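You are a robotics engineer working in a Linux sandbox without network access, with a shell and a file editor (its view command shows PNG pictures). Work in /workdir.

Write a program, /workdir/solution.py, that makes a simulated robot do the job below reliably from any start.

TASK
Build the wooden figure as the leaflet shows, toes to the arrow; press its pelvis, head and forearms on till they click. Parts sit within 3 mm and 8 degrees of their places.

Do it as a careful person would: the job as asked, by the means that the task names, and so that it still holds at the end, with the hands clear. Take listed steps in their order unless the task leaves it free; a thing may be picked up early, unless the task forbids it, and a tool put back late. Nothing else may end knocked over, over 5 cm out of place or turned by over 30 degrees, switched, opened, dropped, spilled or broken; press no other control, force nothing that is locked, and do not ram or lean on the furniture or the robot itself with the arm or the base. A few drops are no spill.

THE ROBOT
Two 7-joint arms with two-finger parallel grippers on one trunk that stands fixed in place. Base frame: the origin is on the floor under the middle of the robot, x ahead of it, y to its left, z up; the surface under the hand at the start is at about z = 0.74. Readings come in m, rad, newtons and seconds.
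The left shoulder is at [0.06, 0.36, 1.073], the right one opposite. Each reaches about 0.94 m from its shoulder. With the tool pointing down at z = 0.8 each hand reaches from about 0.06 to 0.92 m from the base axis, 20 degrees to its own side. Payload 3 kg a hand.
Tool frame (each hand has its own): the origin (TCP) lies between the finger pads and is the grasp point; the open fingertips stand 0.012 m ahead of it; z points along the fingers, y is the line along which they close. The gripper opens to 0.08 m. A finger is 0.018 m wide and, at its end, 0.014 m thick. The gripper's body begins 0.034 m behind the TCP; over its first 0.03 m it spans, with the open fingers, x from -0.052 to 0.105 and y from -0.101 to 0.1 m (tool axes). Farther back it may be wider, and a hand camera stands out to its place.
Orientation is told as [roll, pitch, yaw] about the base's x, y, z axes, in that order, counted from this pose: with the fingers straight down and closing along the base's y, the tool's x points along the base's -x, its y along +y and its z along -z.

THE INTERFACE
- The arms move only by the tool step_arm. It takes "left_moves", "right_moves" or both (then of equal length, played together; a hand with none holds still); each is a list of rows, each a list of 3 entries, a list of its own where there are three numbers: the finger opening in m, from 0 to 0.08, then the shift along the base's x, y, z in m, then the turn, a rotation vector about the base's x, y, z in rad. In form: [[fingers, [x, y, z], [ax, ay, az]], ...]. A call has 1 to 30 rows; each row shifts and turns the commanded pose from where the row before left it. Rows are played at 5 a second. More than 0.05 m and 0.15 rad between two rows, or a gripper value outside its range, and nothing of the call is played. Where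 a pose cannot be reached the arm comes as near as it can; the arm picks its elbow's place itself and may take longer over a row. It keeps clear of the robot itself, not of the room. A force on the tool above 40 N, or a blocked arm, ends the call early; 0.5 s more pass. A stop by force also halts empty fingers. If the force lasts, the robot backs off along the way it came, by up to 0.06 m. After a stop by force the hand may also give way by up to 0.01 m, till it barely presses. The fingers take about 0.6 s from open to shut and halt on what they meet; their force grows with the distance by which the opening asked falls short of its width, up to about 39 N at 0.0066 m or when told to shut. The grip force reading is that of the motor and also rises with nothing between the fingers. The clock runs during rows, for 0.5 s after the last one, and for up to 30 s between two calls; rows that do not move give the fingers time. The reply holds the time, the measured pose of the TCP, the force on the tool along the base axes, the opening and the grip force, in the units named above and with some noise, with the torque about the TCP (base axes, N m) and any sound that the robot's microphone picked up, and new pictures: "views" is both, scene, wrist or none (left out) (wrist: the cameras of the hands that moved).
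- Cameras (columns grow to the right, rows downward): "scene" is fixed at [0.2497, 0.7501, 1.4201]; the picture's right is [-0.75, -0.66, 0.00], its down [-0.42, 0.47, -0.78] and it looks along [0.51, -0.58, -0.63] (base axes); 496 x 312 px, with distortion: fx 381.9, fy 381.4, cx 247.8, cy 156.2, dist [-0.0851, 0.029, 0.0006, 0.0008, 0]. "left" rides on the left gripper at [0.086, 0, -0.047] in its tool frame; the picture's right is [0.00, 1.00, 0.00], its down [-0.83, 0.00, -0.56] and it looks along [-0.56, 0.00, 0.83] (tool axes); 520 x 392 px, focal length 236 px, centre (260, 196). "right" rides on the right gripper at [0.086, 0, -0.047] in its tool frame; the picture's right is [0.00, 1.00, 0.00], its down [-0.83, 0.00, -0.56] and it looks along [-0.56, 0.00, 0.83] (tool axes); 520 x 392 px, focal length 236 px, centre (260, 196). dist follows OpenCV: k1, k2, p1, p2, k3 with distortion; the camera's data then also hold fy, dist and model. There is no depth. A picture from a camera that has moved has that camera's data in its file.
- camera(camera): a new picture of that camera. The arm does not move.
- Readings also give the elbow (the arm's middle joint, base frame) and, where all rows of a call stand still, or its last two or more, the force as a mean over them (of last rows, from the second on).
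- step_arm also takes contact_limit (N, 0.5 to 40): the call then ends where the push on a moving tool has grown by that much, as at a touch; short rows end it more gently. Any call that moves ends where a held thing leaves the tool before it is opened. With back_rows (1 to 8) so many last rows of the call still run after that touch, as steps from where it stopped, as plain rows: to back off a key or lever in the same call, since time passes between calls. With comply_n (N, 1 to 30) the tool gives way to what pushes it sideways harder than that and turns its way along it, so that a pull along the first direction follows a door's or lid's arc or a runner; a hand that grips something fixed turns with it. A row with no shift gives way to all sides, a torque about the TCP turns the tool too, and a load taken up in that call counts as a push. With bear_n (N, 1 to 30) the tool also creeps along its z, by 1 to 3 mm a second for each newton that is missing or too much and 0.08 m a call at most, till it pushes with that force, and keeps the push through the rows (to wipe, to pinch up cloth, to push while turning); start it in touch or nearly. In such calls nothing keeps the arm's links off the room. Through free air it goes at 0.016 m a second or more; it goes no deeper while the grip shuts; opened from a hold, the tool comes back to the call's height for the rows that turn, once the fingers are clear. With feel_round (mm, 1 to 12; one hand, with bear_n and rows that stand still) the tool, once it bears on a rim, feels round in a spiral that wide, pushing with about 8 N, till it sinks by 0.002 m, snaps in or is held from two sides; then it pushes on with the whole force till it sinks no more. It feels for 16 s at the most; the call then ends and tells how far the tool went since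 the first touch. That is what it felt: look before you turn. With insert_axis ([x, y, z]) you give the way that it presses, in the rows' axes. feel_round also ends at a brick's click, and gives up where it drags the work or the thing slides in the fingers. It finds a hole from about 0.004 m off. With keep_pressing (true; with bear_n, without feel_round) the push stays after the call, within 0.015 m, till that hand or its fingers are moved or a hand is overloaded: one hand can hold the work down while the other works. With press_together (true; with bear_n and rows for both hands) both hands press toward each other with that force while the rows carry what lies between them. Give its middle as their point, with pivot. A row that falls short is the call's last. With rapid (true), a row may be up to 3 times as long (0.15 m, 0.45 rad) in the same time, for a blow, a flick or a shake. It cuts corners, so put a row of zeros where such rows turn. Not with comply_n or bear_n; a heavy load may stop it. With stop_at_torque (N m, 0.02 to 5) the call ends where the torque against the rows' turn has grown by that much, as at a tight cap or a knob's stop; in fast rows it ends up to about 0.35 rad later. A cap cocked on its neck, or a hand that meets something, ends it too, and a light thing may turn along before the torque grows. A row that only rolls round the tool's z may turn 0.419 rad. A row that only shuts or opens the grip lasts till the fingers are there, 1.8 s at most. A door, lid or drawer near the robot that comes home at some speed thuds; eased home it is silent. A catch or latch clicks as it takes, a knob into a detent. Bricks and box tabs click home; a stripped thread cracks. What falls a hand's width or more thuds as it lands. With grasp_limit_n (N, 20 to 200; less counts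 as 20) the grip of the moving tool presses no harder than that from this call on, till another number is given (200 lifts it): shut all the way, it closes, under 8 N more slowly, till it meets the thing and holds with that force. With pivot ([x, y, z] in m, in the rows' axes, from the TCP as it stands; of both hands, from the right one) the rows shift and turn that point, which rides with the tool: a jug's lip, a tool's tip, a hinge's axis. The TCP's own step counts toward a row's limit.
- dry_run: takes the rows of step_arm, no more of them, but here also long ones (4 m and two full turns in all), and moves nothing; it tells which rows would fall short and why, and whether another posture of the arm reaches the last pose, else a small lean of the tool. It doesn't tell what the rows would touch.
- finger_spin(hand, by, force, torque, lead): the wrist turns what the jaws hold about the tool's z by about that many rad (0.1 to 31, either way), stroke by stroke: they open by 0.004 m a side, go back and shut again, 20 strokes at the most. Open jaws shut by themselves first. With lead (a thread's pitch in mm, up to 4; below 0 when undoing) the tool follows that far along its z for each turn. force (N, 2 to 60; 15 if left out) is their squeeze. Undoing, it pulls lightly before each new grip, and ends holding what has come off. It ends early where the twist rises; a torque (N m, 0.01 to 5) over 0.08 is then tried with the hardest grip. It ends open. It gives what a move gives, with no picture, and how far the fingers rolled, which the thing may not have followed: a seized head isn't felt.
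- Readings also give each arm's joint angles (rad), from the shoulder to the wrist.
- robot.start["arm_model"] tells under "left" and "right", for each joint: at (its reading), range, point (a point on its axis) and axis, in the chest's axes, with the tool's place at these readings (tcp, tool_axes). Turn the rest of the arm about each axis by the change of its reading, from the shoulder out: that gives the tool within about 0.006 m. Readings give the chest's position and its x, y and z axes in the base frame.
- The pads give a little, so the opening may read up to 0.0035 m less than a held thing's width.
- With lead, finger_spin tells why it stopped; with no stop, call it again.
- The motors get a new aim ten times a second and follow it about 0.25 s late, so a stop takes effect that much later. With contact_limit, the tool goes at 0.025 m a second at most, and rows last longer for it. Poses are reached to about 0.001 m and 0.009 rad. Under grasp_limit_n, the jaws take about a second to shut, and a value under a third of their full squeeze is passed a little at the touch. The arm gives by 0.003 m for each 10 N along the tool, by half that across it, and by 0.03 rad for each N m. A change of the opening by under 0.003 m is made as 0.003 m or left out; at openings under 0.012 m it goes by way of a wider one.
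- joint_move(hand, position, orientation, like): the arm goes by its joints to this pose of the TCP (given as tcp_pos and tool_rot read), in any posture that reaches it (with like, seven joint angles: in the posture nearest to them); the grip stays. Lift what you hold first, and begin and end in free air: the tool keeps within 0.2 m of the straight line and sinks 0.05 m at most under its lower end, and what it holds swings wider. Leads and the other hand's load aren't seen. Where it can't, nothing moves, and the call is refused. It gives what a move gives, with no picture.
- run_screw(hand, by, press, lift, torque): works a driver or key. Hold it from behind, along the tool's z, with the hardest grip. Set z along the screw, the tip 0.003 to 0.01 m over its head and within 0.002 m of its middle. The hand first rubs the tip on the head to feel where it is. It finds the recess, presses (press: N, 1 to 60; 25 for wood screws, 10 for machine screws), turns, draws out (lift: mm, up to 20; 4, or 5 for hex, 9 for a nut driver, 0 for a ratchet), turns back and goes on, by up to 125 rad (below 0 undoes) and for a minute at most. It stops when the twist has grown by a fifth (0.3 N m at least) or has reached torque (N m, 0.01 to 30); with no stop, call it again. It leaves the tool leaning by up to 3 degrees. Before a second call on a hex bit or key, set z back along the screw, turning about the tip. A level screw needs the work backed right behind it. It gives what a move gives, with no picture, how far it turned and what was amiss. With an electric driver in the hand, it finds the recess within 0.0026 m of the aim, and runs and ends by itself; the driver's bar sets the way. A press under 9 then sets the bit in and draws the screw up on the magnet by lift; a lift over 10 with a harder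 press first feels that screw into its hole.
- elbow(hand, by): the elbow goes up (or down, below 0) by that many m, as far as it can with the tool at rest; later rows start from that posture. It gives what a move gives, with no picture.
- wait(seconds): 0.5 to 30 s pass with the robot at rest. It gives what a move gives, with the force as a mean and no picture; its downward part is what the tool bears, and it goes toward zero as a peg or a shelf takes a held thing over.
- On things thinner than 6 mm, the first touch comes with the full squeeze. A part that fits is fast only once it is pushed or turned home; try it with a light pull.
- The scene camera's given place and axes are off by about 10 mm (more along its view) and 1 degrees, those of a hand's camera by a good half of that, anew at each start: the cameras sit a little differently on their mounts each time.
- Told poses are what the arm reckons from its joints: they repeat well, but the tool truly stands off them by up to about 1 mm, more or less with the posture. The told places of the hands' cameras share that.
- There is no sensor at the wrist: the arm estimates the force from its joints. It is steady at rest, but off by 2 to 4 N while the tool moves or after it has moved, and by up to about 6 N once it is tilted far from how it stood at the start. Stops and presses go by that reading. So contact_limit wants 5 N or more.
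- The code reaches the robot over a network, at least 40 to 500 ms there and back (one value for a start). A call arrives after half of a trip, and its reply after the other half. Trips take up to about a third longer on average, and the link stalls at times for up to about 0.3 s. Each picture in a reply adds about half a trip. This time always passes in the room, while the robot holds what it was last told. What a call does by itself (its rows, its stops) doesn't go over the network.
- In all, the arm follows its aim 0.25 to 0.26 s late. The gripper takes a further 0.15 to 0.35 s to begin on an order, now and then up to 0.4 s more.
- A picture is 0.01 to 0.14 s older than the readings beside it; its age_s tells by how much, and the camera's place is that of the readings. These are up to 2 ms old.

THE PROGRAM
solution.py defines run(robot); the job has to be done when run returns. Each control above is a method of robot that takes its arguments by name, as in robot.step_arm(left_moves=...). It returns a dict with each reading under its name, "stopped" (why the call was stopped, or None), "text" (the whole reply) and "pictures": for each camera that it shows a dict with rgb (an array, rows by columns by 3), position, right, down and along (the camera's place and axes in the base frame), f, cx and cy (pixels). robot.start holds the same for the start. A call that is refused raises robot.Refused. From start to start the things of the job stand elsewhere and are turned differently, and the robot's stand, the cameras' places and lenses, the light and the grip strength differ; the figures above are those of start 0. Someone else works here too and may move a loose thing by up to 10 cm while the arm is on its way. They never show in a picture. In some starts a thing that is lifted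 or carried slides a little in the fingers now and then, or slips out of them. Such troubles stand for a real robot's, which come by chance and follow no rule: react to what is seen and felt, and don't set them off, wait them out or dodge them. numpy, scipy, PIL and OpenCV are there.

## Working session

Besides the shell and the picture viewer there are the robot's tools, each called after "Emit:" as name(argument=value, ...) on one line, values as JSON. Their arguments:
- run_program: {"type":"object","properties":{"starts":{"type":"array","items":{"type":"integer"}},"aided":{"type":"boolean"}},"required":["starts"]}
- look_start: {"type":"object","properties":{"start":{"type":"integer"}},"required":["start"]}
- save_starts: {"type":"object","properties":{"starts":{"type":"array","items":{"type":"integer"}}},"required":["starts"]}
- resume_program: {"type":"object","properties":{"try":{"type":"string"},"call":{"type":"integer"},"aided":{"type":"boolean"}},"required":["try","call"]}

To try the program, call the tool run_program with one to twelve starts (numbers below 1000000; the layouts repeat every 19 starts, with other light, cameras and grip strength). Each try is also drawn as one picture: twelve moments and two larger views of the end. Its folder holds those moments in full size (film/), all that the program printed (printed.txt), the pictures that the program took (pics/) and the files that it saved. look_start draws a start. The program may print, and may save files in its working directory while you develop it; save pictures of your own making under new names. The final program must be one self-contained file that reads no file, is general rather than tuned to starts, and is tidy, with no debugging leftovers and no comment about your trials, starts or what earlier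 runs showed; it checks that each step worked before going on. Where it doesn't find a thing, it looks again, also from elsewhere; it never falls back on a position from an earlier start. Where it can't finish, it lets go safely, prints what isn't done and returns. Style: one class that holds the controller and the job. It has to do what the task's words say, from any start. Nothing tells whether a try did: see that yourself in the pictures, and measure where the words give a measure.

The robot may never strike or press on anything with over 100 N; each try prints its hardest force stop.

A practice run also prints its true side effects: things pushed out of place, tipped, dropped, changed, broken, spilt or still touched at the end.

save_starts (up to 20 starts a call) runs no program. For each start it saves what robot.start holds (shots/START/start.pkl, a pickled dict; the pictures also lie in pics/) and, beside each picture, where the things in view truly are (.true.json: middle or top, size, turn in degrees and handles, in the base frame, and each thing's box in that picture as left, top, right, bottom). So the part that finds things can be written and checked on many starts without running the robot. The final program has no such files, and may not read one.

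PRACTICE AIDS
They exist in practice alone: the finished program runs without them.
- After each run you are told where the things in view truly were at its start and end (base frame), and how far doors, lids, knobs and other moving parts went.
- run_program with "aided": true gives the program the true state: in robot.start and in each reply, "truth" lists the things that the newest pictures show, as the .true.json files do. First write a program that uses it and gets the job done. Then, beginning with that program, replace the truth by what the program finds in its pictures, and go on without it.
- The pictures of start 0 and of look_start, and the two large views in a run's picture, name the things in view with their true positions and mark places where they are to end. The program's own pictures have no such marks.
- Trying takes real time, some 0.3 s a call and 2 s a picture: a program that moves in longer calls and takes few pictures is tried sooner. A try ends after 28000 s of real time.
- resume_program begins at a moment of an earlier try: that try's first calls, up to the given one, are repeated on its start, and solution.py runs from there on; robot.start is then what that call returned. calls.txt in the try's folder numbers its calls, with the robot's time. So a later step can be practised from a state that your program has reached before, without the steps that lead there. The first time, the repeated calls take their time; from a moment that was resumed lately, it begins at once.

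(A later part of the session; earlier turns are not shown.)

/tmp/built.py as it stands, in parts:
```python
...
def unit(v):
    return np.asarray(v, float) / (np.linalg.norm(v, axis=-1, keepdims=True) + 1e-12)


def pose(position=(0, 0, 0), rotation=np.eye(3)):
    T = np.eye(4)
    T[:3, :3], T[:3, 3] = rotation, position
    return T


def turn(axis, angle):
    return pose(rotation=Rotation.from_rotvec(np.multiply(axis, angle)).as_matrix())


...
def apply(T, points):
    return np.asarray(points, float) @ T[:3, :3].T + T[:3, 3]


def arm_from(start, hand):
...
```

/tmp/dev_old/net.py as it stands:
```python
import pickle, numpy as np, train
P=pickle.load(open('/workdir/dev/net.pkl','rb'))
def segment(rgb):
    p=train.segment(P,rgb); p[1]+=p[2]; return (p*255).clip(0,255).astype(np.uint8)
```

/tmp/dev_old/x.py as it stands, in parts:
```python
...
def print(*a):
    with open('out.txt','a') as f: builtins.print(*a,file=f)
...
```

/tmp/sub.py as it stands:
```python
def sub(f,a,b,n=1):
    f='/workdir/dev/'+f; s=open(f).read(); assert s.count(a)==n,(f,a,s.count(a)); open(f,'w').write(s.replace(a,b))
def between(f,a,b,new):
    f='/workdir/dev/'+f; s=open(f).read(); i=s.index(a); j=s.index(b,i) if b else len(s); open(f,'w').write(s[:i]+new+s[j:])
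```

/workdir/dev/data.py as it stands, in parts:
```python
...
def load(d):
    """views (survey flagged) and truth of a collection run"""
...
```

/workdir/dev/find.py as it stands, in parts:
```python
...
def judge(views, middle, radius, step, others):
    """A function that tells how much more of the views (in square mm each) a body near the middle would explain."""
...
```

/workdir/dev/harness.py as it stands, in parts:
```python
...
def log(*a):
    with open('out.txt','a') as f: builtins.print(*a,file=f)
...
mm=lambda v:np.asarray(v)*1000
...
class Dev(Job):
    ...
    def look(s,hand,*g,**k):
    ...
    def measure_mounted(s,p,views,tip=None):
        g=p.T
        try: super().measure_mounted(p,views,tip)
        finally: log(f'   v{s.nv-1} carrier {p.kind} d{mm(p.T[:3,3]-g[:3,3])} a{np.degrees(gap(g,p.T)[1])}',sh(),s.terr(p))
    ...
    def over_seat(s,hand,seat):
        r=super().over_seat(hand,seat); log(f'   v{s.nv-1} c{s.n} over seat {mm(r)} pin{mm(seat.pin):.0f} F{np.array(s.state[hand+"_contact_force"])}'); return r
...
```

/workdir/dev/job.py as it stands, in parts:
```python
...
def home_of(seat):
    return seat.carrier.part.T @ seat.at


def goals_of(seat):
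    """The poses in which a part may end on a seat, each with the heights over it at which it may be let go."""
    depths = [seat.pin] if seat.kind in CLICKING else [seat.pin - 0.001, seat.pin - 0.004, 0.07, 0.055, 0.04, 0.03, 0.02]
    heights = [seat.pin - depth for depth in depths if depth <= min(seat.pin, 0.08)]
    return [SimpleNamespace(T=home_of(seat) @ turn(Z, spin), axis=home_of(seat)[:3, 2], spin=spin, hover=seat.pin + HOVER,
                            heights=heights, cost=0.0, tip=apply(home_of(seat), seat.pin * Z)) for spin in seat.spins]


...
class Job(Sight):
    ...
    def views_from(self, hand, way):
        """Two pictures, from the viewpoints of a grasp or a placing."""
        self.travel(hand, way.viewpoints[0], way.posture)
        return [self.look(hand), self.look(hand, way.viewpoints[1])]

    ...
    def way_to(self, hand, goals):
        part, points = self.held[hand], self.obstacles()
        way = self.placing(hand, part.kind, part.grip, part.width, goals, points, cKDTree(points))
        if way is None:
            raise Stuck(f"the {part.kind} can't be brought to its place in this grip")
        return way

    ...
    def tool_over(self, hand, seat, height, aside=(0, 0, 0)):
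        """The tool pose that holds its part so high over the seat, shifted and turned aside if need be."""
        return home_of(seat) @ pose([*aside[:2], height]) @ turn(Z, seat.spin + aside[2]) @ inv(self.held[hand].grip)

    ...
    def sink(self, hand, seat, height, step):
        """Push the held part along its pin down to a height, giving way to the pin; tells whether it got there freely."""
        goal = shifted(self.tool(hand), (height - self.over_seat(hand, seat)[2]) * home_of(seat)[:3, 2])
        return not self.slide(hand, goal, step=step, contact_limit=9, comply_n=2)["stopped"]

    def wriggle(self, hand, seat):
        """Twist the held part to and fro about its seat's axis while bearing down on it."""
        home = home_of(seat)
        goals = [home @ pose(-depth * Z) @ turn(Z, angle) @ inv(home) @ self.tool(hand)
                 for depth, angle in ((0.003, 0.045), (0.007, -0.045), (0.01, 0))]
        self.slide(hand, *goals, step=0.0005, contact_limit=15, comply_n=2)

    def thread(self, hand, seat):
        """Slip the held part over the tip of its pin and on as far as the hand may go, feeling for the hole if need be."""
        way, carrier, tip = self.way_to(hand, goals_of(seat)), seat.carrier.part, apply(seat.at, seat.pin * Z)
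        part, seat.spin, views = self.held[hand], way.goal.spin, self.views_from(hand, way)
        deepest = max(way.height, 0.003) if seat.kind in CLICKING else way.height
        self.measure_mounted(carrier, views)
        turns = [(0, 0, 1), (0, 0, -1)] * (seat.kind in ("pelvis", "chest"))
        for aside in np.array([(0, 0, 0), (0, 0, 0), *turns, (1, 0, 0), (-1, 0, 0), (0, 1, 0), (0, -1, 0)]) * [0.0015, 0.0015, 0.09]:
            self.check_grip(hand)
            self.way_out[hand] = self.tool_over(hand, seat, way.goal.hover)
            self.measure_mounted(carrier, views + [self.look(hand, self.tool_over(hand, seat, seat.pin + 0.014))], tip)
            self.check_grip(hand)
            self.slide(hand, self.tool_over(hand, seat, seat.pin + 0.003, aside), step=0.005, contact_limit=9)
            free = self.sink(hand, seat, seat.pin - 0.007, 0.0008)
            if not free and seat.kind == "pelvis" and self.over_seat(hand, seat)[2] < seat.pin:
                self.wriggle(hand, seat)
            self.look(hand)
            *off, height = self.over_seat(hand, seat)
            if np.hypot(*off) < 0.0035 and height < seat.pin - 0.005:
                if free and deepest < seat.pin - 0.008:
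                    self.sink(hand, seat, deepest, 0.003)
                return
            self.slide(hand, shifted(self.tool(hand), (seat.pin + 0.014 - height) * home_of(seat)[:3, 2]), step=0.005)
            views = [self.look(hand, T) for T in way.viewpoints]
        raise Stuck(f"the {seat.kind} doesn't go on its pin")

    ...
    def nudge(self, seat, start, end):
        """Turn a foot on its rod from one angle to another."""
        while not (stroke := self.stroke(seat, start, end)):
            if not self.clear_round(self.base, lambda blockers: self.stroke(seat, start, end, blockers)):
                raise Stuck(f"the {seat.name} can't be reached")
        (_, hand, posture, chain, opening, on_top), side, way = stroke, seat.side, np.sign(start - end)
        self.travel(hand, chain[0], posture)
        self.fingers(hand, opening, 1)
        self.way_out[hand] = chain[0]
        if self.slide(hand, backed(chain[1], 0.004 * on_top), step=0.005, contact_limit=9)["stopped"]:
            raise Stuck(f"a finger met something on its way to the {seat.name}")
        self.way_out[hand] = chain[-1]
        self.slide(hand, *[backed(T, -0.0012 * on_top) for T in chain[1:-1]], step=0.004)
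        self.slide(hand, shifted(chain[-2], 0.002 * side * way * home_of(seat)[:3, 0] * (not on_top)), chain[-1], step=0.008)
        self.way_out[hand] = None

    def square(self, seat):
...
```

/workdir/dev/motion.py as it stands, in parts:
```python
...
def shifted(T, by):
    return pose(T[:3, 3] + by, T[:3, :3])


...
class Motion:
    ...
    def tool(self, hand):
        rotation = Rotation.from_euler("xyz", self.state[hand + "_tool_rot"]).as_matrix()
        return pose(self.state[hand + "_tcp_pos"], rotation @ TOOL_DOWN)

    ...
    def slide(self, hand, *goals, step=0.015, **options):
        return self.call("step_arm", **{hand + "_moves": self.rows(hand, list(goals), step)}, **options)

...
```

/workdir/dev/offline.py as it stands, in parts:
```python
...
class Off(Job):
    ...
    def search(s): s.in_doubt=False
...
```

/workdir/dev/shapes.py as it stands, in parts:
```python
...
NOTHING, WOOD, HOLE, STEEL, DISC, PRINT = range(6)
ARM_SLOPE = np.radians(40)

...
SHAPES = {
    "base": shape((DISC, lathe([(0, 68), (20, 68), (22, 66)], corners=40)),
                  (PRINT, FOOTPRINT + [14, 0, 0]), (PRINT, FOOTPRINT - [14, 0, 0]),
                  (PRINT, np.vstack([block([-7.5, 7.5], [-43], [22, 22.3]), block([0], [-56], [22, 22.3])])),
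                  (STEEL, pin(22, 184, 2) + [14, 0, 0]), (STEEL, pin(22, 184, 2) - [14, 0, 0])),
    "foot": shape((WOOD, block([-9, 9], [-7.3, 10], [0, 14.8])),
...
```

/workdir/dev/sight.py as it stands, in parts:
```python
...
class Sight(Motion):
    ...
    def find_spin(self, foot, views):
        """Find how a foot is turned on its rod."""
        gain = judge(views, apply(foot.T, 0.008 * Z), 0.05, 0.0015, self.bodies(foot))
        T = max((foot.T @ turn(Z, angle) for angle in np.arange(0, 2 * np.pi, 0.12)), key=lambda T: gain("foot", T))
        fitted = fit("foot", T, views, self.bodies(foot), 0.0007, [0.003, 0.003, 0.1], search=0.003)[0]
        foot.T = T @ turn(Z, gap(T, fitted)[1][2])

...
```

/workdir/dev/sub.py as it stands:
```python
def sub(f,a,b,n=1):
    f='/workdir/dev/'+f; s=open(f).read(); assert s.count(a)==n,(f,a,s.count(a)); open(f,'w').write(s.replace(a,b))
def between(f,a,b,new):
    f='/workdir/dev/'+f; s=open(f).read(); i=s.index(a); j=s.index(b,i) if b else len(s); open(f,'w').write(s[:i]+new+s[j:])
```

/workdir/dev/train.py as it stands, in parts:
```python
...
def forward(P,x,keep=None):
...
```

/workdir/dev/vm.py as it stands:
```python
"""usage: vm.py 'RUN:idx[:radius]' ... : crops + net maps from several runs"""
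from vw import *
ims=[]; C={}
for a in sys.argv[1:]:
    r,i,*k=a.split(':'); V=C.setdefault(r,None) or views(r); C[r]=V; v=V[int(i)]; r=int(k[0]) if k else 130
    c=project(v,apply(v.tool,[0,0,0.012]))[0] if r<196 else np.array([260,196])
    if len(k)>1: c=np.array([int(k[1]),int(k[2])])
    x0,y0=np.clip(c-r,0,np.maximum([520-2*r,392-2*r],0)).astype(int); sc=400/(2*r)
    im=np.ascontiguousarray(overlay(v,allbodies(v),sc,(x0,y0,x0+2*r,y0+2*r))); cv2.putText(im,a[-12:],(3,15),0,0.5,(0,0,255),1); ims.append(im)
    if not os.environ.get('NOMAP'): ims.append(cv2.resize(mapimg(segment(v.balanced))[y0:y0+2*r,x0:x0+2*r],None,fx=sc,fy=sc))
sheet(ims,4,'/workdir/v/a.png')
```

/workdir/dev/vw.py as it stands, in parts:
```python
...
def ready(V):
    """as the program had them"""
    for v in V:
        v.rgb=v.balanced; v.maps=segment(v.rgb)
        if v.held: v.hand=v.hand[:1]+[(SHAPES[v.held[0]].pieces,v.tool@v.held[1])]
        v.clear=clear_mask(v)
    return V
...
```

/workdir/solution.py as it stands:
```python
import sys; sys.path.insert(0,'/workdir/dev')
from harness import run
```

```bash
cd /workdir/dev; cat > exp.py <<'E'
from harness import *
import harness
class E(Dev):
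    def thread(s,hand,seat):
        way,carrier,tip=s.way_to(hand,goals_of(seat)),seat.carrier.part,apply(seat.at,seat.pin*Z)
        seat.spin,views=way.goal.spin,s.views_from(hand,way); s.measure_mounted(carrier,views); H=lambda:np.round(mm(Job.over_seat(s,hand,seat)),1)
        for aside in np.array([(0,0,0),(0,0,.03),(0,0,-.03),(0,0,0),(1,0,0),(-1,0,0),(0,1,0),(0,-1,0),(.7,.7,.03),(-.7,-.7,-.03),(0,0,.06),(0,0,-.06)])*[.001,.001,1]:
            s.measure_mounted(carrier,views+[s.look(hand,s.tool_over(hand,seat,seat.pin+.014))],tip)
            s.slide(hand,s.tool_over(hand,seat,seat.pin+.003,aside),step=.005,contact_limit=9)
            free=s.sink(hand,seat,seat.pin-.007,.0008); t=f'EXP {aside*[1000,1000,57]} {free} {H()}'
            if not free: s.wriggle(hand,seat); s.look(hand); t+=f' wriggled {H()}'
            log(t); s.slide(hand,shifted(s.tool(hand),(seat.pin+.014-H()[2]/1000)*Z),step=.003)
            views=[s.look(hand,T) for T in way.viewpoints]
        raise KeyboardInterrupt if 0 else ZeroDivisionError
def run(robot): harness.run(robot,E)
E
printf "import sys; sys.path.insert(0,'/workdir/dev')\nfrom exp import run\n" > ../solution.py
```

```text
(no output)
```

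Emit:
resume_program(try="027_start79", call=329, aided=true)

```text
start 79: the program ran to its end; ended at 1087 s after 96 calls; force stops 0; side effects: fig hips is still touched; picture: runs/031_start79/film.png
truly, at the start (base frame, m): figure base middle [0.535, 0.093, 0.832], turned 96.0 degrees; figure foot middle [0.385, 0.021, 0.747], turned 13.0 degrees; figure shin middle [0.602, 0.299, 0.777], turned -13.0 degrees; knee ball middle [0.366, 0.199, 0.747], turned -178.0 degrees; figure thigh middle [0.389, 0.094, 0.769], turned -68.0 degrees; figure foot middle [0.552, 0.523, 0.747], turned 137.0 degrees; figure shin middle [0.41, 0.17, 0.769], turned 70.0 degrees; knee ball middle [0.547, 0.218, 0.747], turned -18.0 degrees; figure thigh middle [0.448, 0.26, 0.769], turned 89.0 degrees; waist ball middle [0.336, -0.177, 0.748], turned -86.0 degrees; figure chest middle [0.748, -0.175, 0.77], turned -74.0 degrees; figure neck middle [0.67, -0.069, 0.746], turned 109.0 degrees; upper arm middle [0.306, 0.104, 0.77], turned 124.0 degrees; upper arm middle [0.39, -0.04, 0.77], turned 105.0 degrees; figure pelvis middle [0.571, -0.038, 0.75], turned -106.0 degrees; figure head middle [0.653, -0.377, 0.753], turned -104.0 degrees
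truly, at the end (base frame, m): figure base middle [0.594, -0.002, 0.832], turned -90.0 degrees; figure foot middle [0.581, -0.016, 0.769], turned -89.0 degrees; figure shin middle [0.594, 0.012, 0.806], turned -32.0 degrees; knee ball middle [0.594, -0.016, 0.842], turned -159.0 degrees; figure thigh middle [0.594, -0.016, 0.878], turned -38.0 degrees; figure foot middle [0.581, 0.012, 0.769], turned -93.0 degrees; figure shin middle [0.594, -0.016, 0.806], turned 127.0 degrees; knee ball middle [0.594, 0.012, 0.842], turned -59.0 degrees; figure thigh middle [0.594, 0.012, 0.878], turned 137.0 degrees; figure chest middle [0.748, -0.175, 0.77], turned -74.0 degrees; upper arm middle [0.306, 0.104, 0.77], turned 124.0 degrees; upper arm middle [0.39, -0.04, 0.77], turned 105.0 degrees; figure pelvis middle [0.512, 0.039, 1.004], turned 90.0 degrees; figure head middle [0.653, -0.377, 0.753], turned -104.0 degrees; figure forearm middle [0.44, -0.24, 0.783], turned -90.0 degrees; figure forearm middle [0.44, -0.3, 0.783], turned -90.0 degrees
failed ZeroDivisionError()
```

```bash
cd /workdir/dev; grep "EXP\|STUCK\|snap\|pop" ../runs/031_start79/out.txt | cut -c1-150;  grep "grip pelvis d" ../runs/031_start79/out.txt | cut -c1-150 | tail -12
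```

```text
EXP [0. 0. 0.] True [0.1 0.4 9.5]
EXP [0.  0.  1.7] False [ 0.4  0.2 12.9] wriggled [0.5 0.1 9.8]
EXP [ 0.   0.  -1.7] True [0.7 0.2 9.1]
EXP [0. 0. 0.] True [0.1 0.4 9.1]
EXP [1. 0. 0.] True [0.1 0.3 9.3]
EXP [-1.  0.  0.] False [ 0.4  0.6 11.7] wriggled [0.5 0.9 7.1]
EXP [0. 1. 0.] True [0.4 0.6 8.9]
EXP [ 0. -1.  0.] True [ 0.2 -0.  10. ]
EXP [0.7 0.7 1.7] False [ 0.5  0.3 13.6] wriggled [-0.  -0.8  9.1]
EXP [-0.7 -0.7 -1.7] False [ 0.   0.1 12.5] wriggled [0.  0.1 3.5]
EXP [0.  0.  3.4] False [ 0.4  0.1 13.5] wriggled [ 0.5  0.1 13.7]
EXP [ 0.   0.  -3.4] False [-0.  -0.  13.2] wriggled [ 0.3 -0.   5.8]
   v2 grip pelvis d[-0.7 -0.1  1.3] a[0.1 0.  0. ] sh0.93/139 err[-0.4 -0.5 -0.1] tilt96/96 yaw180/180
   v3 grip pelvis d[0.9 0.1 0.2] a[ 0.1 -0.4  0.2] sh0.98/116 err[ 0.1  0.2 -0.2] tilt1/1 yaw89/89
   v31 grip pelvis d[ 0.7 -0.1  0.2] a[-0.   0.1 -0. ] sh0.97/128 err[0.6 0.6 0. ] tilt0/0 yaw92/92
```

```bash
cd /workdir/dev; cp stub.txt ../solution.py; rm resume.txt last.txt; sed -i 's/((0.003, 0.045), (0.007, -0.045), (0.01, 0))/((0.003, 0.06), (0.007, -0.06), (0.01, 0))/; s/\* \[0.0015, 0.0015, 0.09\]/* [0.0015, 0.0015, 0.07]/' job.py; grep -n "foot angle\|nudge\|== step \(3\|5\|12\|13\|27\|28\) \|== step 1 \|put \|STUCK" ../runs/027_start77/out.txt | grep -v "== step.*put the" | cut -c1-140 | head -70
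```

```text
4:== step 1 stand the base in reach c34 t58.8 real83
9:   put base at[667.2  39.7 738.8] z1.00 sh0.97/377
13:!! STUCK the hand was stopped on its way @ look
20:   put pelvis at[519.7 194.2 757.1] z-0.11 sh0.98/151
24:   put base at[666.1  -0.2 739.5] z1.00 sh1.00/370
37:== step 3 turn the left foot to the arrow c142 t321.3 real297
39:   v62 foot angle 60.3 sh0.51/109 err[-1.4 -2.2 -3. ] tilt0/0 yaw-151/-155
40:   nudge 60.3 -> 1.1
42:   v64 foot angle 262.9 sh0.44/112 err[ 15.2 -12.1  -0. ] tilt0/0 yaw7/-81
43:   nudge 262.9 -> 194.2
44:!! STUCK the left foot can't be reached @ nudge
46:   v66 foot angle 178.3 sh0.42/109 err[25.8  0.9  0. ] tilt0/0 yaw92/-81
47:   nudge 178.3 -> 109.6
48:!! STUCK the left foot can't be reached @ nudge
50:   v68 foot angle -9.2 sh0.40/124 err[ 0.9 -1.6  0.3] tilt0/0 yaw-81/-81
51:   nudge -9.2 -> 0.0
53:   v70 foot angle -2.9 sh0.37/120 err[ 0.7 -2.2  0.2] tilt0/0 yaw-87/-91
73:== step 5 turn the right foot to the arrow c218 t494.3 real382
75:   v88 foot angle 66.5 sh0.94/105 err[-0.2 -1.1 -3.3] tilt0/0 yaw-24/-25
76:   nudge 66.5 -> 1.1
77:!! STUCK the right foot can't be reached @ nudge
79:   v90 foot angle 67.1 sh0.84/90 err[-0.2 -0.9 -2.9] tilt0/0 yaw-24/-25
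80:   nudge 67.1 -> 1.1
81:!! STUCK the right foot can't be reached @ nudge
83:   v92 foot angle 67.2 sh0.79/112 err[ 0.3 -0.8 -2.9] tilt0/0 yaw-24/-25
84:   nudge 67.2 -> 1.1
85:!! STUCK the right foot can't be reached @ nudge
142:   put thigh at[703.7 179.  748.6] z0.10 sh1.00/75
152:== step 12 turn the left foot to the arrow c362 t833.3 real590
154:   v148 foot angle 180.3 sh0.72/53 err[26.6 -2.  -0.3] tilt0/0 yaw90/-90
155:   nudge 180.3 -> 111.5
156:!! STUCK the left foot can't be reached @ nudge
158:   v150 foot angle 268.2 sh0.50/58 err[ 14.5 -14.6  -0.1] tilt0/0 yaw3/-90
159:   nudge 268.2 -> 199.5
160:!! STUCK the left foot can't be reached @ nudge
162:   v152 foot angle -0.3 sh0.85/79 err[ 1.9 -2.3 -0.3] tilt0/0 yaw-89/-90
163:== step 13 turn the right foot to the arrow c380 t879.0 real605
165:   v154 foot angle 64.8 sh0.97/75 err[ 1.3 -1.5 -0.3] tilt0/0 yaw-25/-25
166:   nudge 64.8 -> 1.1
168:   v156 foot angle 1.3 sh0.95/60 err[-1.2 -1.5 -3. ] tilt0/0 yaw-88/-87
287:== step 27 turn the left foot to the arrow c574 t1360.0 real923
289:   v230 foot angle 180.1 sh0.80/55 err[26.3 -0.9  0.1] tilt0/0 yaw91/-90
290:   nudge 180.1 -> 111.4
291:!! STUCK the left foot can't be reached @ nudge
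293:   v232 foot angle -1.9 sh0.64/74 err[ 1.6 -1.6  0.4] tilt0/0 yaw-87/-90
294:== step 28 turn the right foot to the arrow c588 t1398.2 real937
296:   v234 foot angle 2.6 sh0.98/87 err[ 0.9 -1.7  0.3] tilt0/0 yaw-87/-86
```

```bash
cd /workdir/dev; export OPENBLAS_NUM_THREADS=1; python3 vm.py 027_start77:63:70:260:196 027_start77:64:70:260:196 027_start77:147:70:260:196 027_start77:148:70:260:196 && echo ok; grep -n "^def judge" -A28 find.py | cut -c1-170
```

```text
ok
88:def judge(views, middle, radius, step, others):
89-    """A function that tells how much more of the views (in square mm each) a body near the middle would explain."""
90-    samples = []
91-    for view in views:
92-        centre, depth = project(view, middle)
93-        steps = np.arange(-radius, radius, step) * view.f / depth
94-        pixels = block(centre[0] + steps, centre[1] + steps, [0])[:, :2] + 0.3 * np.outer(np.tile(steps, len(steps)), [0.1, 0])
95-        pixels = pixels[in_picture(view, pixels)]
96-        if len(pixels):
97-            belief = np.array([sample(layer, pixels[None])[0] for layer in view.maps]) / 255
98-            belief = np.vstack([belief, np.full(len(pixels), 0.5)])
99-            material, _, depth = cast(view, pixels, others + view.hand)
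100-            samples.append((view.T[:3, 3], rays_of(view, pixels), belief, material, depth))
101-
102-    def gain(kind, T):
103-        total = 0.0
104-        for eye, rays, belief, before, nearest in samples:
105-            after = before
106-            for piece in SHAPES[kind].pieces:
107-                depth = pierce(piece, T, eye, rays)
108-                after, nearest = np.where(depth < nearest, piece.material, after), np.minimum(depth, nearest)
109-            changed = np.nonzero(after != before)[0]
110-            total += (belief[after[changed], changed] - belief[before[changed], changed]).sum()
111-            total += (2 * belief[HOLE, after == HOLE] - 1).sum()
112-        return total * (1000 * step) ** 2 / max(len(samples), 1)
113-
114-    return gain
115-
116-
```

View /workdir/v/a.png

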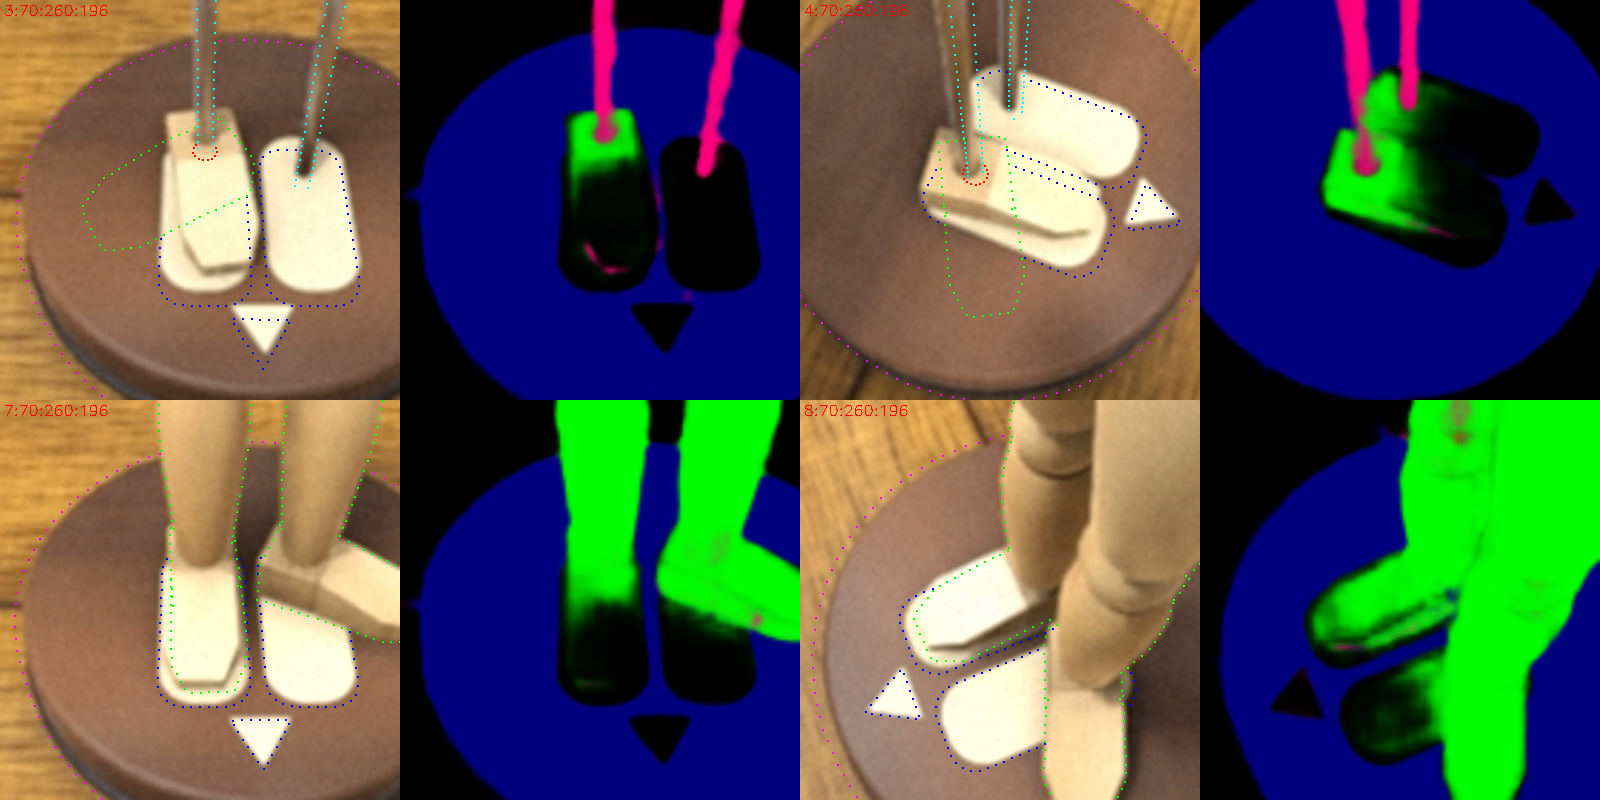

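```bash
cd /workdir/dev; export OPENBLAS_NUM_THREADS=1; grep -n "^def wood_share" -A16 *.py | cut -c1-170; cat > /tmp/rf.py <<'E'
import sys; sys.path.insert(0,'/workdir/dev')
from offline import *
import re
def stats(arm,a,b):
    q=np.linspace(a,b,40); T=forward(arm,q)[2]; tr=T[:,:3,3]; d=tr[-1]-tr[0]; t=np.clip((tr-tr[0])@d/(d@d+1e-9),0,1)
    return np.linalg.norm(tr-np.linspace(tr[0],tr[-1],40),axis=1).max(),np.linalg.norm(tr-tr[0]-t[:,None]*d,axis=1).max(),tr[[0,-1],2].min()-tr[:,2].min(),np.linalg.norm(d),np.linalg.norm(gap(T[0],T[-1])[1]),abs(q[-1]-q[0]).max(),tr[0,2],tr[-1,2]
for d in sorted(glob.glob('/workdir/runs/027*')):
    sc=pickle.load(open(d+'/scene.pkl','rb')); arms={h:arm_from(sc['start'],h) for h in HANDS}; seen=0; hand='left'
    for l in open(d+'/out.txt'):
        m=re.match(r'c\d+ grip .*? (left|right) at',l)
        if m: hand=m.group(1); seen=0
        m=re.search(r'refused.*from (\[.*?\]) like (\[.*?\])',l)
        if m and seen<5:
            seen+=1; a,b=np.array(eval(m.group(1))),np.array(eval(m.group(2))); print(d[-2:],hand,np.array(stats(arms[hand],a,b)),b, (np.minimum(b-arms[hand]['low'],arms[hand]['high']-b).min().round(2) if 'low' in arms[hand] else ''))
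print(arms['left'].keys())
E
python3 /tmp/rf.py; grep -m2 "refused" ../runs/027_start80/out.txt | cut -c1-400
```

```text
vision.py:200:def wood_share(kind, T, views, others):
vision.py-201-    """How wooden the views look where only this body would make them so; one half where they don't tell."""
vision.py-202-    beliefs = [np.full(12, 0.5)]
vision.py-203-    for view in views:
vision.py-204-        pixels = project(view, apply(T, SHAPES[kind].skin))[0].clip(0, 2 * view.centre)
vision.py-205-        pixels = block(*[np.arange(low, high + 1, 2.0) for low, high in zip(pixels.min(0), pixels.max(0))], [0])[:, :2]
vision.py-206-        before, _, behind = cast(view, pixels, view.hand + others)
vision.py-207-        after, _, depth = cast(view, pixels, [(SHAPES[kind].pieces, T)])
vision.py-208-        telling = (after == WOOD) & (before != WOOD) & (depth < behind) & in_picture(view, pixels)
vision.py-209-        beliefs.append(view.maps[WOOD][tuple(pixels[telling, ::-1].round().astype(int).T)] / 255)
vision.py-210-    return np.concatenate(beliefs).mean()
vision.py-211-
vision.py-212-
vision.py-213-def fit(kind, T, views, others, slack, turn_slack, axes=np.eye(3), search=0.005, held=False, near=None, riders=()):
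vision.py-214-    """Move a body from pose T till its outlines lie on those in the views.
vision.py-215-
vision.py-216-    slack and turn_slack tell how far it may be off along and about the given axes. A held body's pose is told
77 left [0.1  0.03 0.   0.33 1.68 2.21 0.8  1.03] [ 0.83  0.29  0.03  2.22 -2.25  1.26 -0.49] 
77 right [0.04 0.04 0.   0.42 0.55 3.19 0.82 1.17] [ 0.37  0.1   0.04  1.89 -0.36  0.59 -2.58] 
77 right [0.04 0.04 0.   0.44 0.76 3.14 0.82 1.2 ] [ 0.28  0.23  0.06  1.72 -0.08  0.48 -2.53] 
77 right [0.09 0.04 0.   0.35 1.07 3.64 1.19 1.1 ] [ 0.8   0.46  0.09  1.45 -0.58  1.07 -3.16] 
77 right [0.02 0.02 0.   0.07 1.27 3.06 1.19 1.17] [ 0.37  0.1   0.04  1.89 -0.36  0.59 -2.58] 
77 right [0.1  0.05 0.02 0.36 1.06 3.67 1.19 1.16] [ 0.83  0.4   0.11  1.38 -0.56  1.2  -3.19] 
78 right [0.14 0.09 0.02 0.34 1.86 3.1  0.81 1.09] [ 2.1   0.7  -1.44  2.14 -1.92  0.52 -3.49] 
78 right [0.16 0.05 0.03 0.33 1.8  5.06 0.82 1.1 ] [ 2.34  0.8  -1.64  2.26 -1.79  0.43 -3.55] 
78 right [0.15 0.09 0.02 0.34 1.87 3.11 0.81 1.09] [ 2.1   0.7  -1.44  2.14 -1.92  0.52 -3.49] 
78 right [0.16 0.1  0.02 0.38 1.86 3.17 0.81 1.14] [ 2.26  0.7  -1.68  2.18 -1.93  0.4  -3.55] 
78 right [0.1  0.06 0.   0.31 1.86 3.17 0.81 1.07] [ 2.13  0.38 -1.36  2.3  -2.06  0.8  -3.55] 
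80 right [0.02 0.02 0.   0.29 2.67 2.26 0.8  1.08] [ 0.49  0.53 -0.04  1.48  0.4   0.64 -0.36] 
80 right [0.02 0.02 0.   0.35 2.37 2.85 0.8  1.13] [ 0.56  0.54 -0.03  1.4  -0.31  0.54 -0.95] 
80 right [0.03 0.03 0.   0.37 2.69 2.24 0.8  1.17] [ 0.34  0.43 -0.02  1.49  0.27  0.54 -0.34] 
80 right [0.04 0.04 0.   0.5  2.97 1.87 0.8  1.27] [ 0.28  0.22 -0.01  1.57 -0.61  0.67  0.03] 
80 right [0.02 0.01 0.   0.28 2.64 2.05 0.8  1.08] [ 0.48  0.59 -0.01  1.44 -0.98  0.55 -0.15] 
80 right [0.04 0.03 0.   0.43 2.19 2.05 0.81 1.11] [0.04 0.54 0.08 1.43 1.   1.83 1.01] 
80 right [0.03 0.03 0.   0.38 1.69 3.75 0.82 1.18] [ 0.17  0.26  0.04  1.57 -0.44  1.02 -2.22] 
80 right [0.06 0.06 0.   0.47 2.66 1.7  0.82 1.21] [ 0.25 -0.03  0.02  1.79 -0.27  1.23 -0.17] 
80 right [0.07 0.07 0.   0.49 3.08 2.6  0.82 1.22] [ 0.15 -0.02  0.02  1.8   0.48  1.17 -1.07] 
80 right [0.03 0.03 0.   0.33 2.49 2.67 1.24 1.07] [ 0.84  0.52  0.08  1.39 -0.6   1.29 -3.05] 
80 right [0.02 0.02 0.   0.32 2.49 2.71 1.24 1.13] [ 0.88  0.51  0.1   1.25 -0.59  1.45 -3.09] 
dict_keys(['at', 'range', 'axes', 'cross', 'points', 'tool'])
   refused joint_move it found no way there; nothing moved from [0.34, 1.3, 0.02, 0.81, 0.74, 0.67, 1.9] like [0.49, 0.53, -0.04, 1.48, 0.4, 0.64, -0.36]
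   refused joint_move it found no way there; nothing moved from [0.34, 1.3, 0.02, 0.81, 0.74, 0.67, 1.9] like [0.56, 0.54, -0.03, 1.4, -0.31, 0.54, -0.95]
```

```bash
cd /workdir/dev; cat net.py | cut -c1-170; grep -n "PRINT" *.py | grep -v "^label\|^shapes\|^t[0-9]\|^refine\|^data\|^train" | cut -c1-160; sed -n 184,198p vision.py
```

```text
import base64, lzma, functools, io
from shapes import WOOD, HOLE
import numpy as np, cv2
from weights import WEIGHTS, WIDTHS
# ----


@functools.cache
def network():
    """The layers of the pixel classifier, a small U-Net: the change of scale before each, its kernels and its biases."""
    a, b, c = WIDTHS
    channels = [3, a, a, b, b, c, c, c, c, b, a, a, 6]
    data, layers = io.BytesIO(lzma.decompress(base64.b85decode("".join(WEIGHTS.split())))), []
    for change, inputs, outputs in zip("--v-vvv^^^^-", channels, channels[1:]):
        scale, bias = np.frombuffer(data.read(4 * outputs), np.float16).astype(np.float32).reshape(2, -1, 1)
        kernels = np.frombuffer(data.read(9 * inputs * outputs), np.int8).reshape(outputs, -1)
        layers.append((change, kernels * scale, bias))
    return layers


def segment(rgb):
    """For each material a map (0 to 255) of how surely the picture shows it; holes also count as wood."""
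    height, width, _ = rgb.shape
    padded = cv2.copyMakeBorder(rgb, 0, -height % 16, 0, -width % 16, cv2.BORDER_REFLECT)
    red, green, blue = np.log(np.moveaxis(padded, 2, 0).astype(np.float32) + 8)
    x, skipped = np.stack([1.5 * (green - 4.4), 5 * (red - green) - 1, 3 * (green - blue) - 1]), []
    for change, kernels, bias in network():
        if change == "v":
            skipped.append(x)
            x = (x[:, ::2, ::2] + x[:, ::2, 1::2] + x[:, 1::2, ::2] + x[:, 1::2, 1::2]) / 4
        elif change == "^":
            x = x.repeat(2, 1).repeat(2, 2) + skipped.pop()
        windows = np.lib.stride_tricks.sliding_window_view(np.pad(x, ((0, 0), (1, 1), (1, 1))), (3, 3), (1, 2))
        scores = np.stack([kernels @ row.reshape(kernels.shape[1], -1) + bias for row in windows.transpose(1, 3, 4, 0, 2)], 1)
        x = np.maximum(scores, 0.1 * scores)
    odds = np.exp(scores - scores.max(0))[:, :height, :width]
    maps = odds / odds.sum(0)
    maps[WOOD] += maps[HOLE]
    return (255 * maps).clip(0, 255).astype(np.uint8)
find.py:203:    share, count = share_seen(views, [cv2.add(view.maps[DISC], view.maps[PRINT]) for view in views], grid)
map.py:12:        for pc in SHAPES[k].pieces: cv2.fillConvexPoly(im,cv2.convexHull(P(apply(T,pc.corners))),{WOOD:(200,120,0),DISC:(100,60,60),PRINT:(255,255,255
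def find_edges(view, pixels, normals, materials, reach):
    """How far along each normal its material ends in the picture, and how clearly."""
    offsets = np.arange(-np.ceil(reach) - 2, np.ceil(reach) + 2.1, 0.5)
    lines = pixels[:, None] + offsets[:, None] * normals[:, None]
    profile = np.zeros(lines.shape[:2], np.float32)
    for material in np.unique(materials):
        chosen = materials == material
        profile[chosen] = sample(view.maps[material], lines[chosen]) / 255
    fall, places = np.maximum(-np.diff(profile), 0), offsets[1:] - 0.25
    smooth = cv2.blur(fall, (5, 1))
    peak = places[(smooth * np.exp(-(places / reach) ** 2)).argmax(1)]
    fall = fall * (abs(places - peak[:, None]) < 2.1)
    clarity = fall.sum(1)
    return (fall * places).sum(1) / (clarity + 1e-6), clarity * (clarity > 0.2)
```

```bash
cd /workdir/dev; cat > fs.py <<'E'
"""fs.py [RUN...]: replays find_spin on logged foot views"""
from vw import *
from sight import *
import re
f='/tmp/feet.pkl'
if len(sys.argv)>1:
    C=[]
    for r in sys.argv[1:]:
        V=views(r); side=0
        for l in open(glob.glob(f'/workdir/runs/{r}*')[0]+'/out.txt'):
            m=re.match(r'== step \d+ turn the (left|right)',l)
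            if m: side=1 if m.group(1)=='left' else -1
            m=re.search(r'v(\d+) foot angle',l)
            if m and int(m.group(1))+1<len(V):
                i=int(m.group(1)); n=V[i+1]; feet=[k for k,(a,T) in enumerate(n.bodies) if a=='foot' and n.mounted[k]]
                k=max(feet,key=lambda k:side*n.bodies[k][1][1,3]); T=n.bodies[k][1]; B=n.bodies[0][1]
                t=min((t for t in V[i].truth if t['name']=='figure foot'),key=lambda t:np.linalg.norm(np.array(t['centre'])-apply(turn(Z,np.radians(t['yaw'])),[0,-.0125,.007])-T[:3,3]))
                vs=[SimpleNamespace(**{a:getattr(v,a) for a in('balanced','T','f','centre','tool','hand','held')}) for v in V[i-1:i+1]]
                C.append((r[-2:],i,vs,[b for j,b in enumerate(n.bodies) if j!=k],pose(T[:3,3],B[:3,:3]),t['yaw']))
    pickle.dump(C,open(f,'wb')); sys.exit()
E=[]
for r,i,vs,bodies,T,yaw in pickle.load(open(f,'rb')):
    ready(vs); p=SimpleNamespace(T=T@turn(Z,0.5)); s=SimpleNamespace(bodies=lambda *a:[(SHAPES[a].pieces,T) for a,T in bodies]); Sight.find_spin(s,p,vs)
    e=(np.degrees(np.arctan2(p.T[1,0],p.T[0,0]))-yaw+180)%360-180; E.append(e)
    if abs(e)>3: print(f'{r}:{i}:{e:.0f}',end=' ',flush=True)
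E=np.array(E); print('\n',len(E),'median',np.median(abs(E)).round(2),'p90',np.percentile(abs(E),90).round(2))
E
export OPENBLAS_NUM_THREADS=1; python3 fs.py $(cd ../runs; ls -d 02[67]_*); python3 fs.py; python3 - <<'E'
from sub import *
sub('find.py','''            belief = np.vstack([belief, np.full(len(pixels), 0.5)])
''','''            belief[WOOD] += GLARE * belief[PRINT]
            belief = np.vstack([belief, np.full(len(pixels), 0.5)])
''')
sub('vision.py','''        beliefs.append(view.maps[WOOD][tuple(pixels[telling, ::-1].round().astype(int).T)] / 255)
''','''        columns, rows = pixels[telling].round().astype(int).T
        beliefs.append((view.maps[WOOD, rows, columns] + GLARE * view.maps[PRINT, rows, columns]) / 255)
''')
sub('shapes.py','ARM_SLOPE =','''GLARE = 0.6  # Brightly lit wood may pass for the white print: this much of what seems print counts as wood.
ARM_SLOPE =''')
E
python3 fs.py
```

```text
73:31:3 77:62:5 77:64:88 77:66:173 77:70:4 77:148:180 77:150:94 77:230:-179 80:43:4 80:107:3 
 81 median 1.11 p90 3.48
73:31:3 77:62:5 77:64:82 77:70:4 80:43:4 80:107:3 
 81 median 1.07 p90 2.28
```

```bash
cd /workdir/dev; python3 - <<'E'
from sub import *
sub('sight.py','''        """Find how a foot is turned on its rod."""
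        gain = judge(views, apply(foot.T, 0.008 * Z), 0.05, 0.0015, self.bodies(foot))
        T = max((foot.T @ turn(Z, angle) for angle in np.arange(0, 2 * np.pi, 0.12)), key=lambda T: gain("foot", T))
''','''        """Find how a foot is turned on its rod; its toes can't point at the other rod."""
        gain = judge(views, apply(foot.T, 0.008 * Z), 0.05, 0.0015, self.bodies(foot))
        outward = unit((foot.T - self.base.T)[:3, 3] * [1, 1, 0])
        poses = [(foot.T @ turn(Z, angle), angle) for angle in np.arange(-np.pi, np.pi, 0.12)]
        T = max((choice for choice in poses if choice[0][:3, 1] @ outward < 0.8),
                key=lambda choice: gain("foot", choice[0]) - 30 * abs(choice[1]))[0]
''')
sub('job.py','''chain[-1], step=0.008)
        self.way_out[hand] = None
''','''chain[-1], step=0.008)
        self.way_out[hand], seat.part.T = None, home_of(seat) @ turn(Z, side * end)
''')
sub('fs.py',"s=SimpleNamespace(bodies=","s=SimpleNamespace(base=SimpleNamespace(T=bodies[0][1]),bodies=")
E
export OPENBLAS_NUM_THREADS=1; python3 fs.py; cat label3.py | head -30 | cut -c1-200; ls ../lab | wc -l
```

```text
77:62:3 77:70:4 80:43:4 80:107:3 
 81 median 1.01 p90 2.38
"""usage: label3.py RUN... : labels logged views from truth + raw image edges (independent of the net)"""
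from vw import *
from label import render,hull_mask,spots,save,IGN
from harness import NAMES as NM
import vision, collections
MID={k:(lambda c:(c.min(0)+c.max(0))/2)(np.vstack([p.corners for p in s.pieces])) for k,s in SHAPES.items()}
MID['chest']=np.array([0,0,0.030]); MID['head']=np.array([0,0,0.0205])
def raw_edges(v,px,n,materials,reach):
    off=np.arange(-np.ceil(reach)-1.5,np.ceil(reach)+1.6,0.25); tang=n[:,::-1]*[1,-1]
    prof=sum(sample(v.lab,px[:,None]+off[:,None]*n[:,None]+s*tang[:,None]) for s in(-1,0,1))/3
    g=np.linalg.norm(prof[:,4:]-prof[:,:-4],axis=2); pl=off[2:-2]; pk=(g*np.exp(-(pl/reach)**2)).argmax(1); top=g[np.arange(len(g)),pk]
    w=np.maximum(g-0.6*top[:,None],0)*(abs(pl-pl[pk][:,None])<1.3)
    return (w*pl).sum(1)/w.sum(1).clip(1e-6),np.clip((top-2)/6,0,1)*(abs(pl[pk])<reach)
vision.find_edges=raw_edges
def quality(v,k,T,O):
    p,n,m=outline(v,SHAPES[k].pieces,T,O)
    if len(p)<10: return 1.0,len(p)
    px,d=project(v,apply(T,p)); off,cl=raw_edges(v,px,n,m,max(3.0,0.002*v.f/d.mean())); ok=cl>0.3
    return ((abs(off)<0.8+0.0003*v.f/d)[ok].sum()+3)/(ok.sum()+4),len(p)
def start_pose(k,T,t,mounted):
    if k in('foot','chest','pelvis','base'):
        per=2*np.pi if k in('foot','base') else np.pi
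        if abs(T[2,0])<0.7:
            a=(np.radians(t['yaw'])-np.arctan2(T[1,0],T[0,0])+per/2)%per-per/2; c=apply(T,MID[k])
            if abs(a)>0.015: T=pose(c)@turn(Z,a)@pose(-c)@T
    tilt=np.arccos(T[2,2].clip(-1,1)); a=np.radians(t['tilt'])-tilt; c=apply(T,MID[k])
    if tilt>0.3 and 0.015<abs(a)<0.25: T=pose(c)@turn(unit(np.cross(Z,T[:3,2])),a)@pose(-c)@T; a=0
    e=t['centre']-c; L=np.linalg.norm(e)
    return shifted(T,e*max(0,1-0.0007/L)),abs(a)
STAT=collections.Counter()
160
```

```bash
cd /workdir; ls; ls dev | head -100; wc -l dev/{kin,shapes,motion,net,vision,find,sight,job,harness,offline,build}.py; cat solution.py
```

```text
dev
geo.py
lab
pics
runs
scenes
shots
solution.py
start0
v
__pycache__
bak9
build.py
c2.py
cal.py
cal0.pkl
cal5.pkl
cal6.pkl
collect.py
data.py
diag.py
ev.py
exp.py
find.py
fs.py
gains.py
gs.py
gs3.py
gs4.py
harness.py
job.py
jt.py
kin.py
label.py
label2.py
label3.py
label4.py
m1.py
m2.py
m3.py
m4.py
map.py
motion.py
net.pkl
net.py
net0.pkl
net1.pkl
net2.pkl
net3.pkl
net4.pkl
net5.pkl
o.sh
offall.sh
offline.py
pack.py
ps.py
refine.py
rnd.py
s.sh
sh2.py
shapefit.py
shapes.py
show.py
sight.py
st.py
stub.txt
sub.py
t1.py
t10.py
t2.py
t3.py
t4.py
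t5.py
t6.py
t7.py
t8.py
t9.py
train.py
vision.py
vm.py
vw.py
weights.py
x.py
x2.py
x3.py
    91 dev/kin.py
   142 dev/shapes.py
   292 dev/motion.py
    39 dev/net.py
   262 dev/vision.py
   224 dev/find.py
   263 dev/sight.py
   703 dev/job.py
   110 dev/harness.py
    69 dev/offline.py
    41 dev/build.py
  2236 total
import sys; sys.path.insert(0,'/workdir/dev')
from harness import run
```

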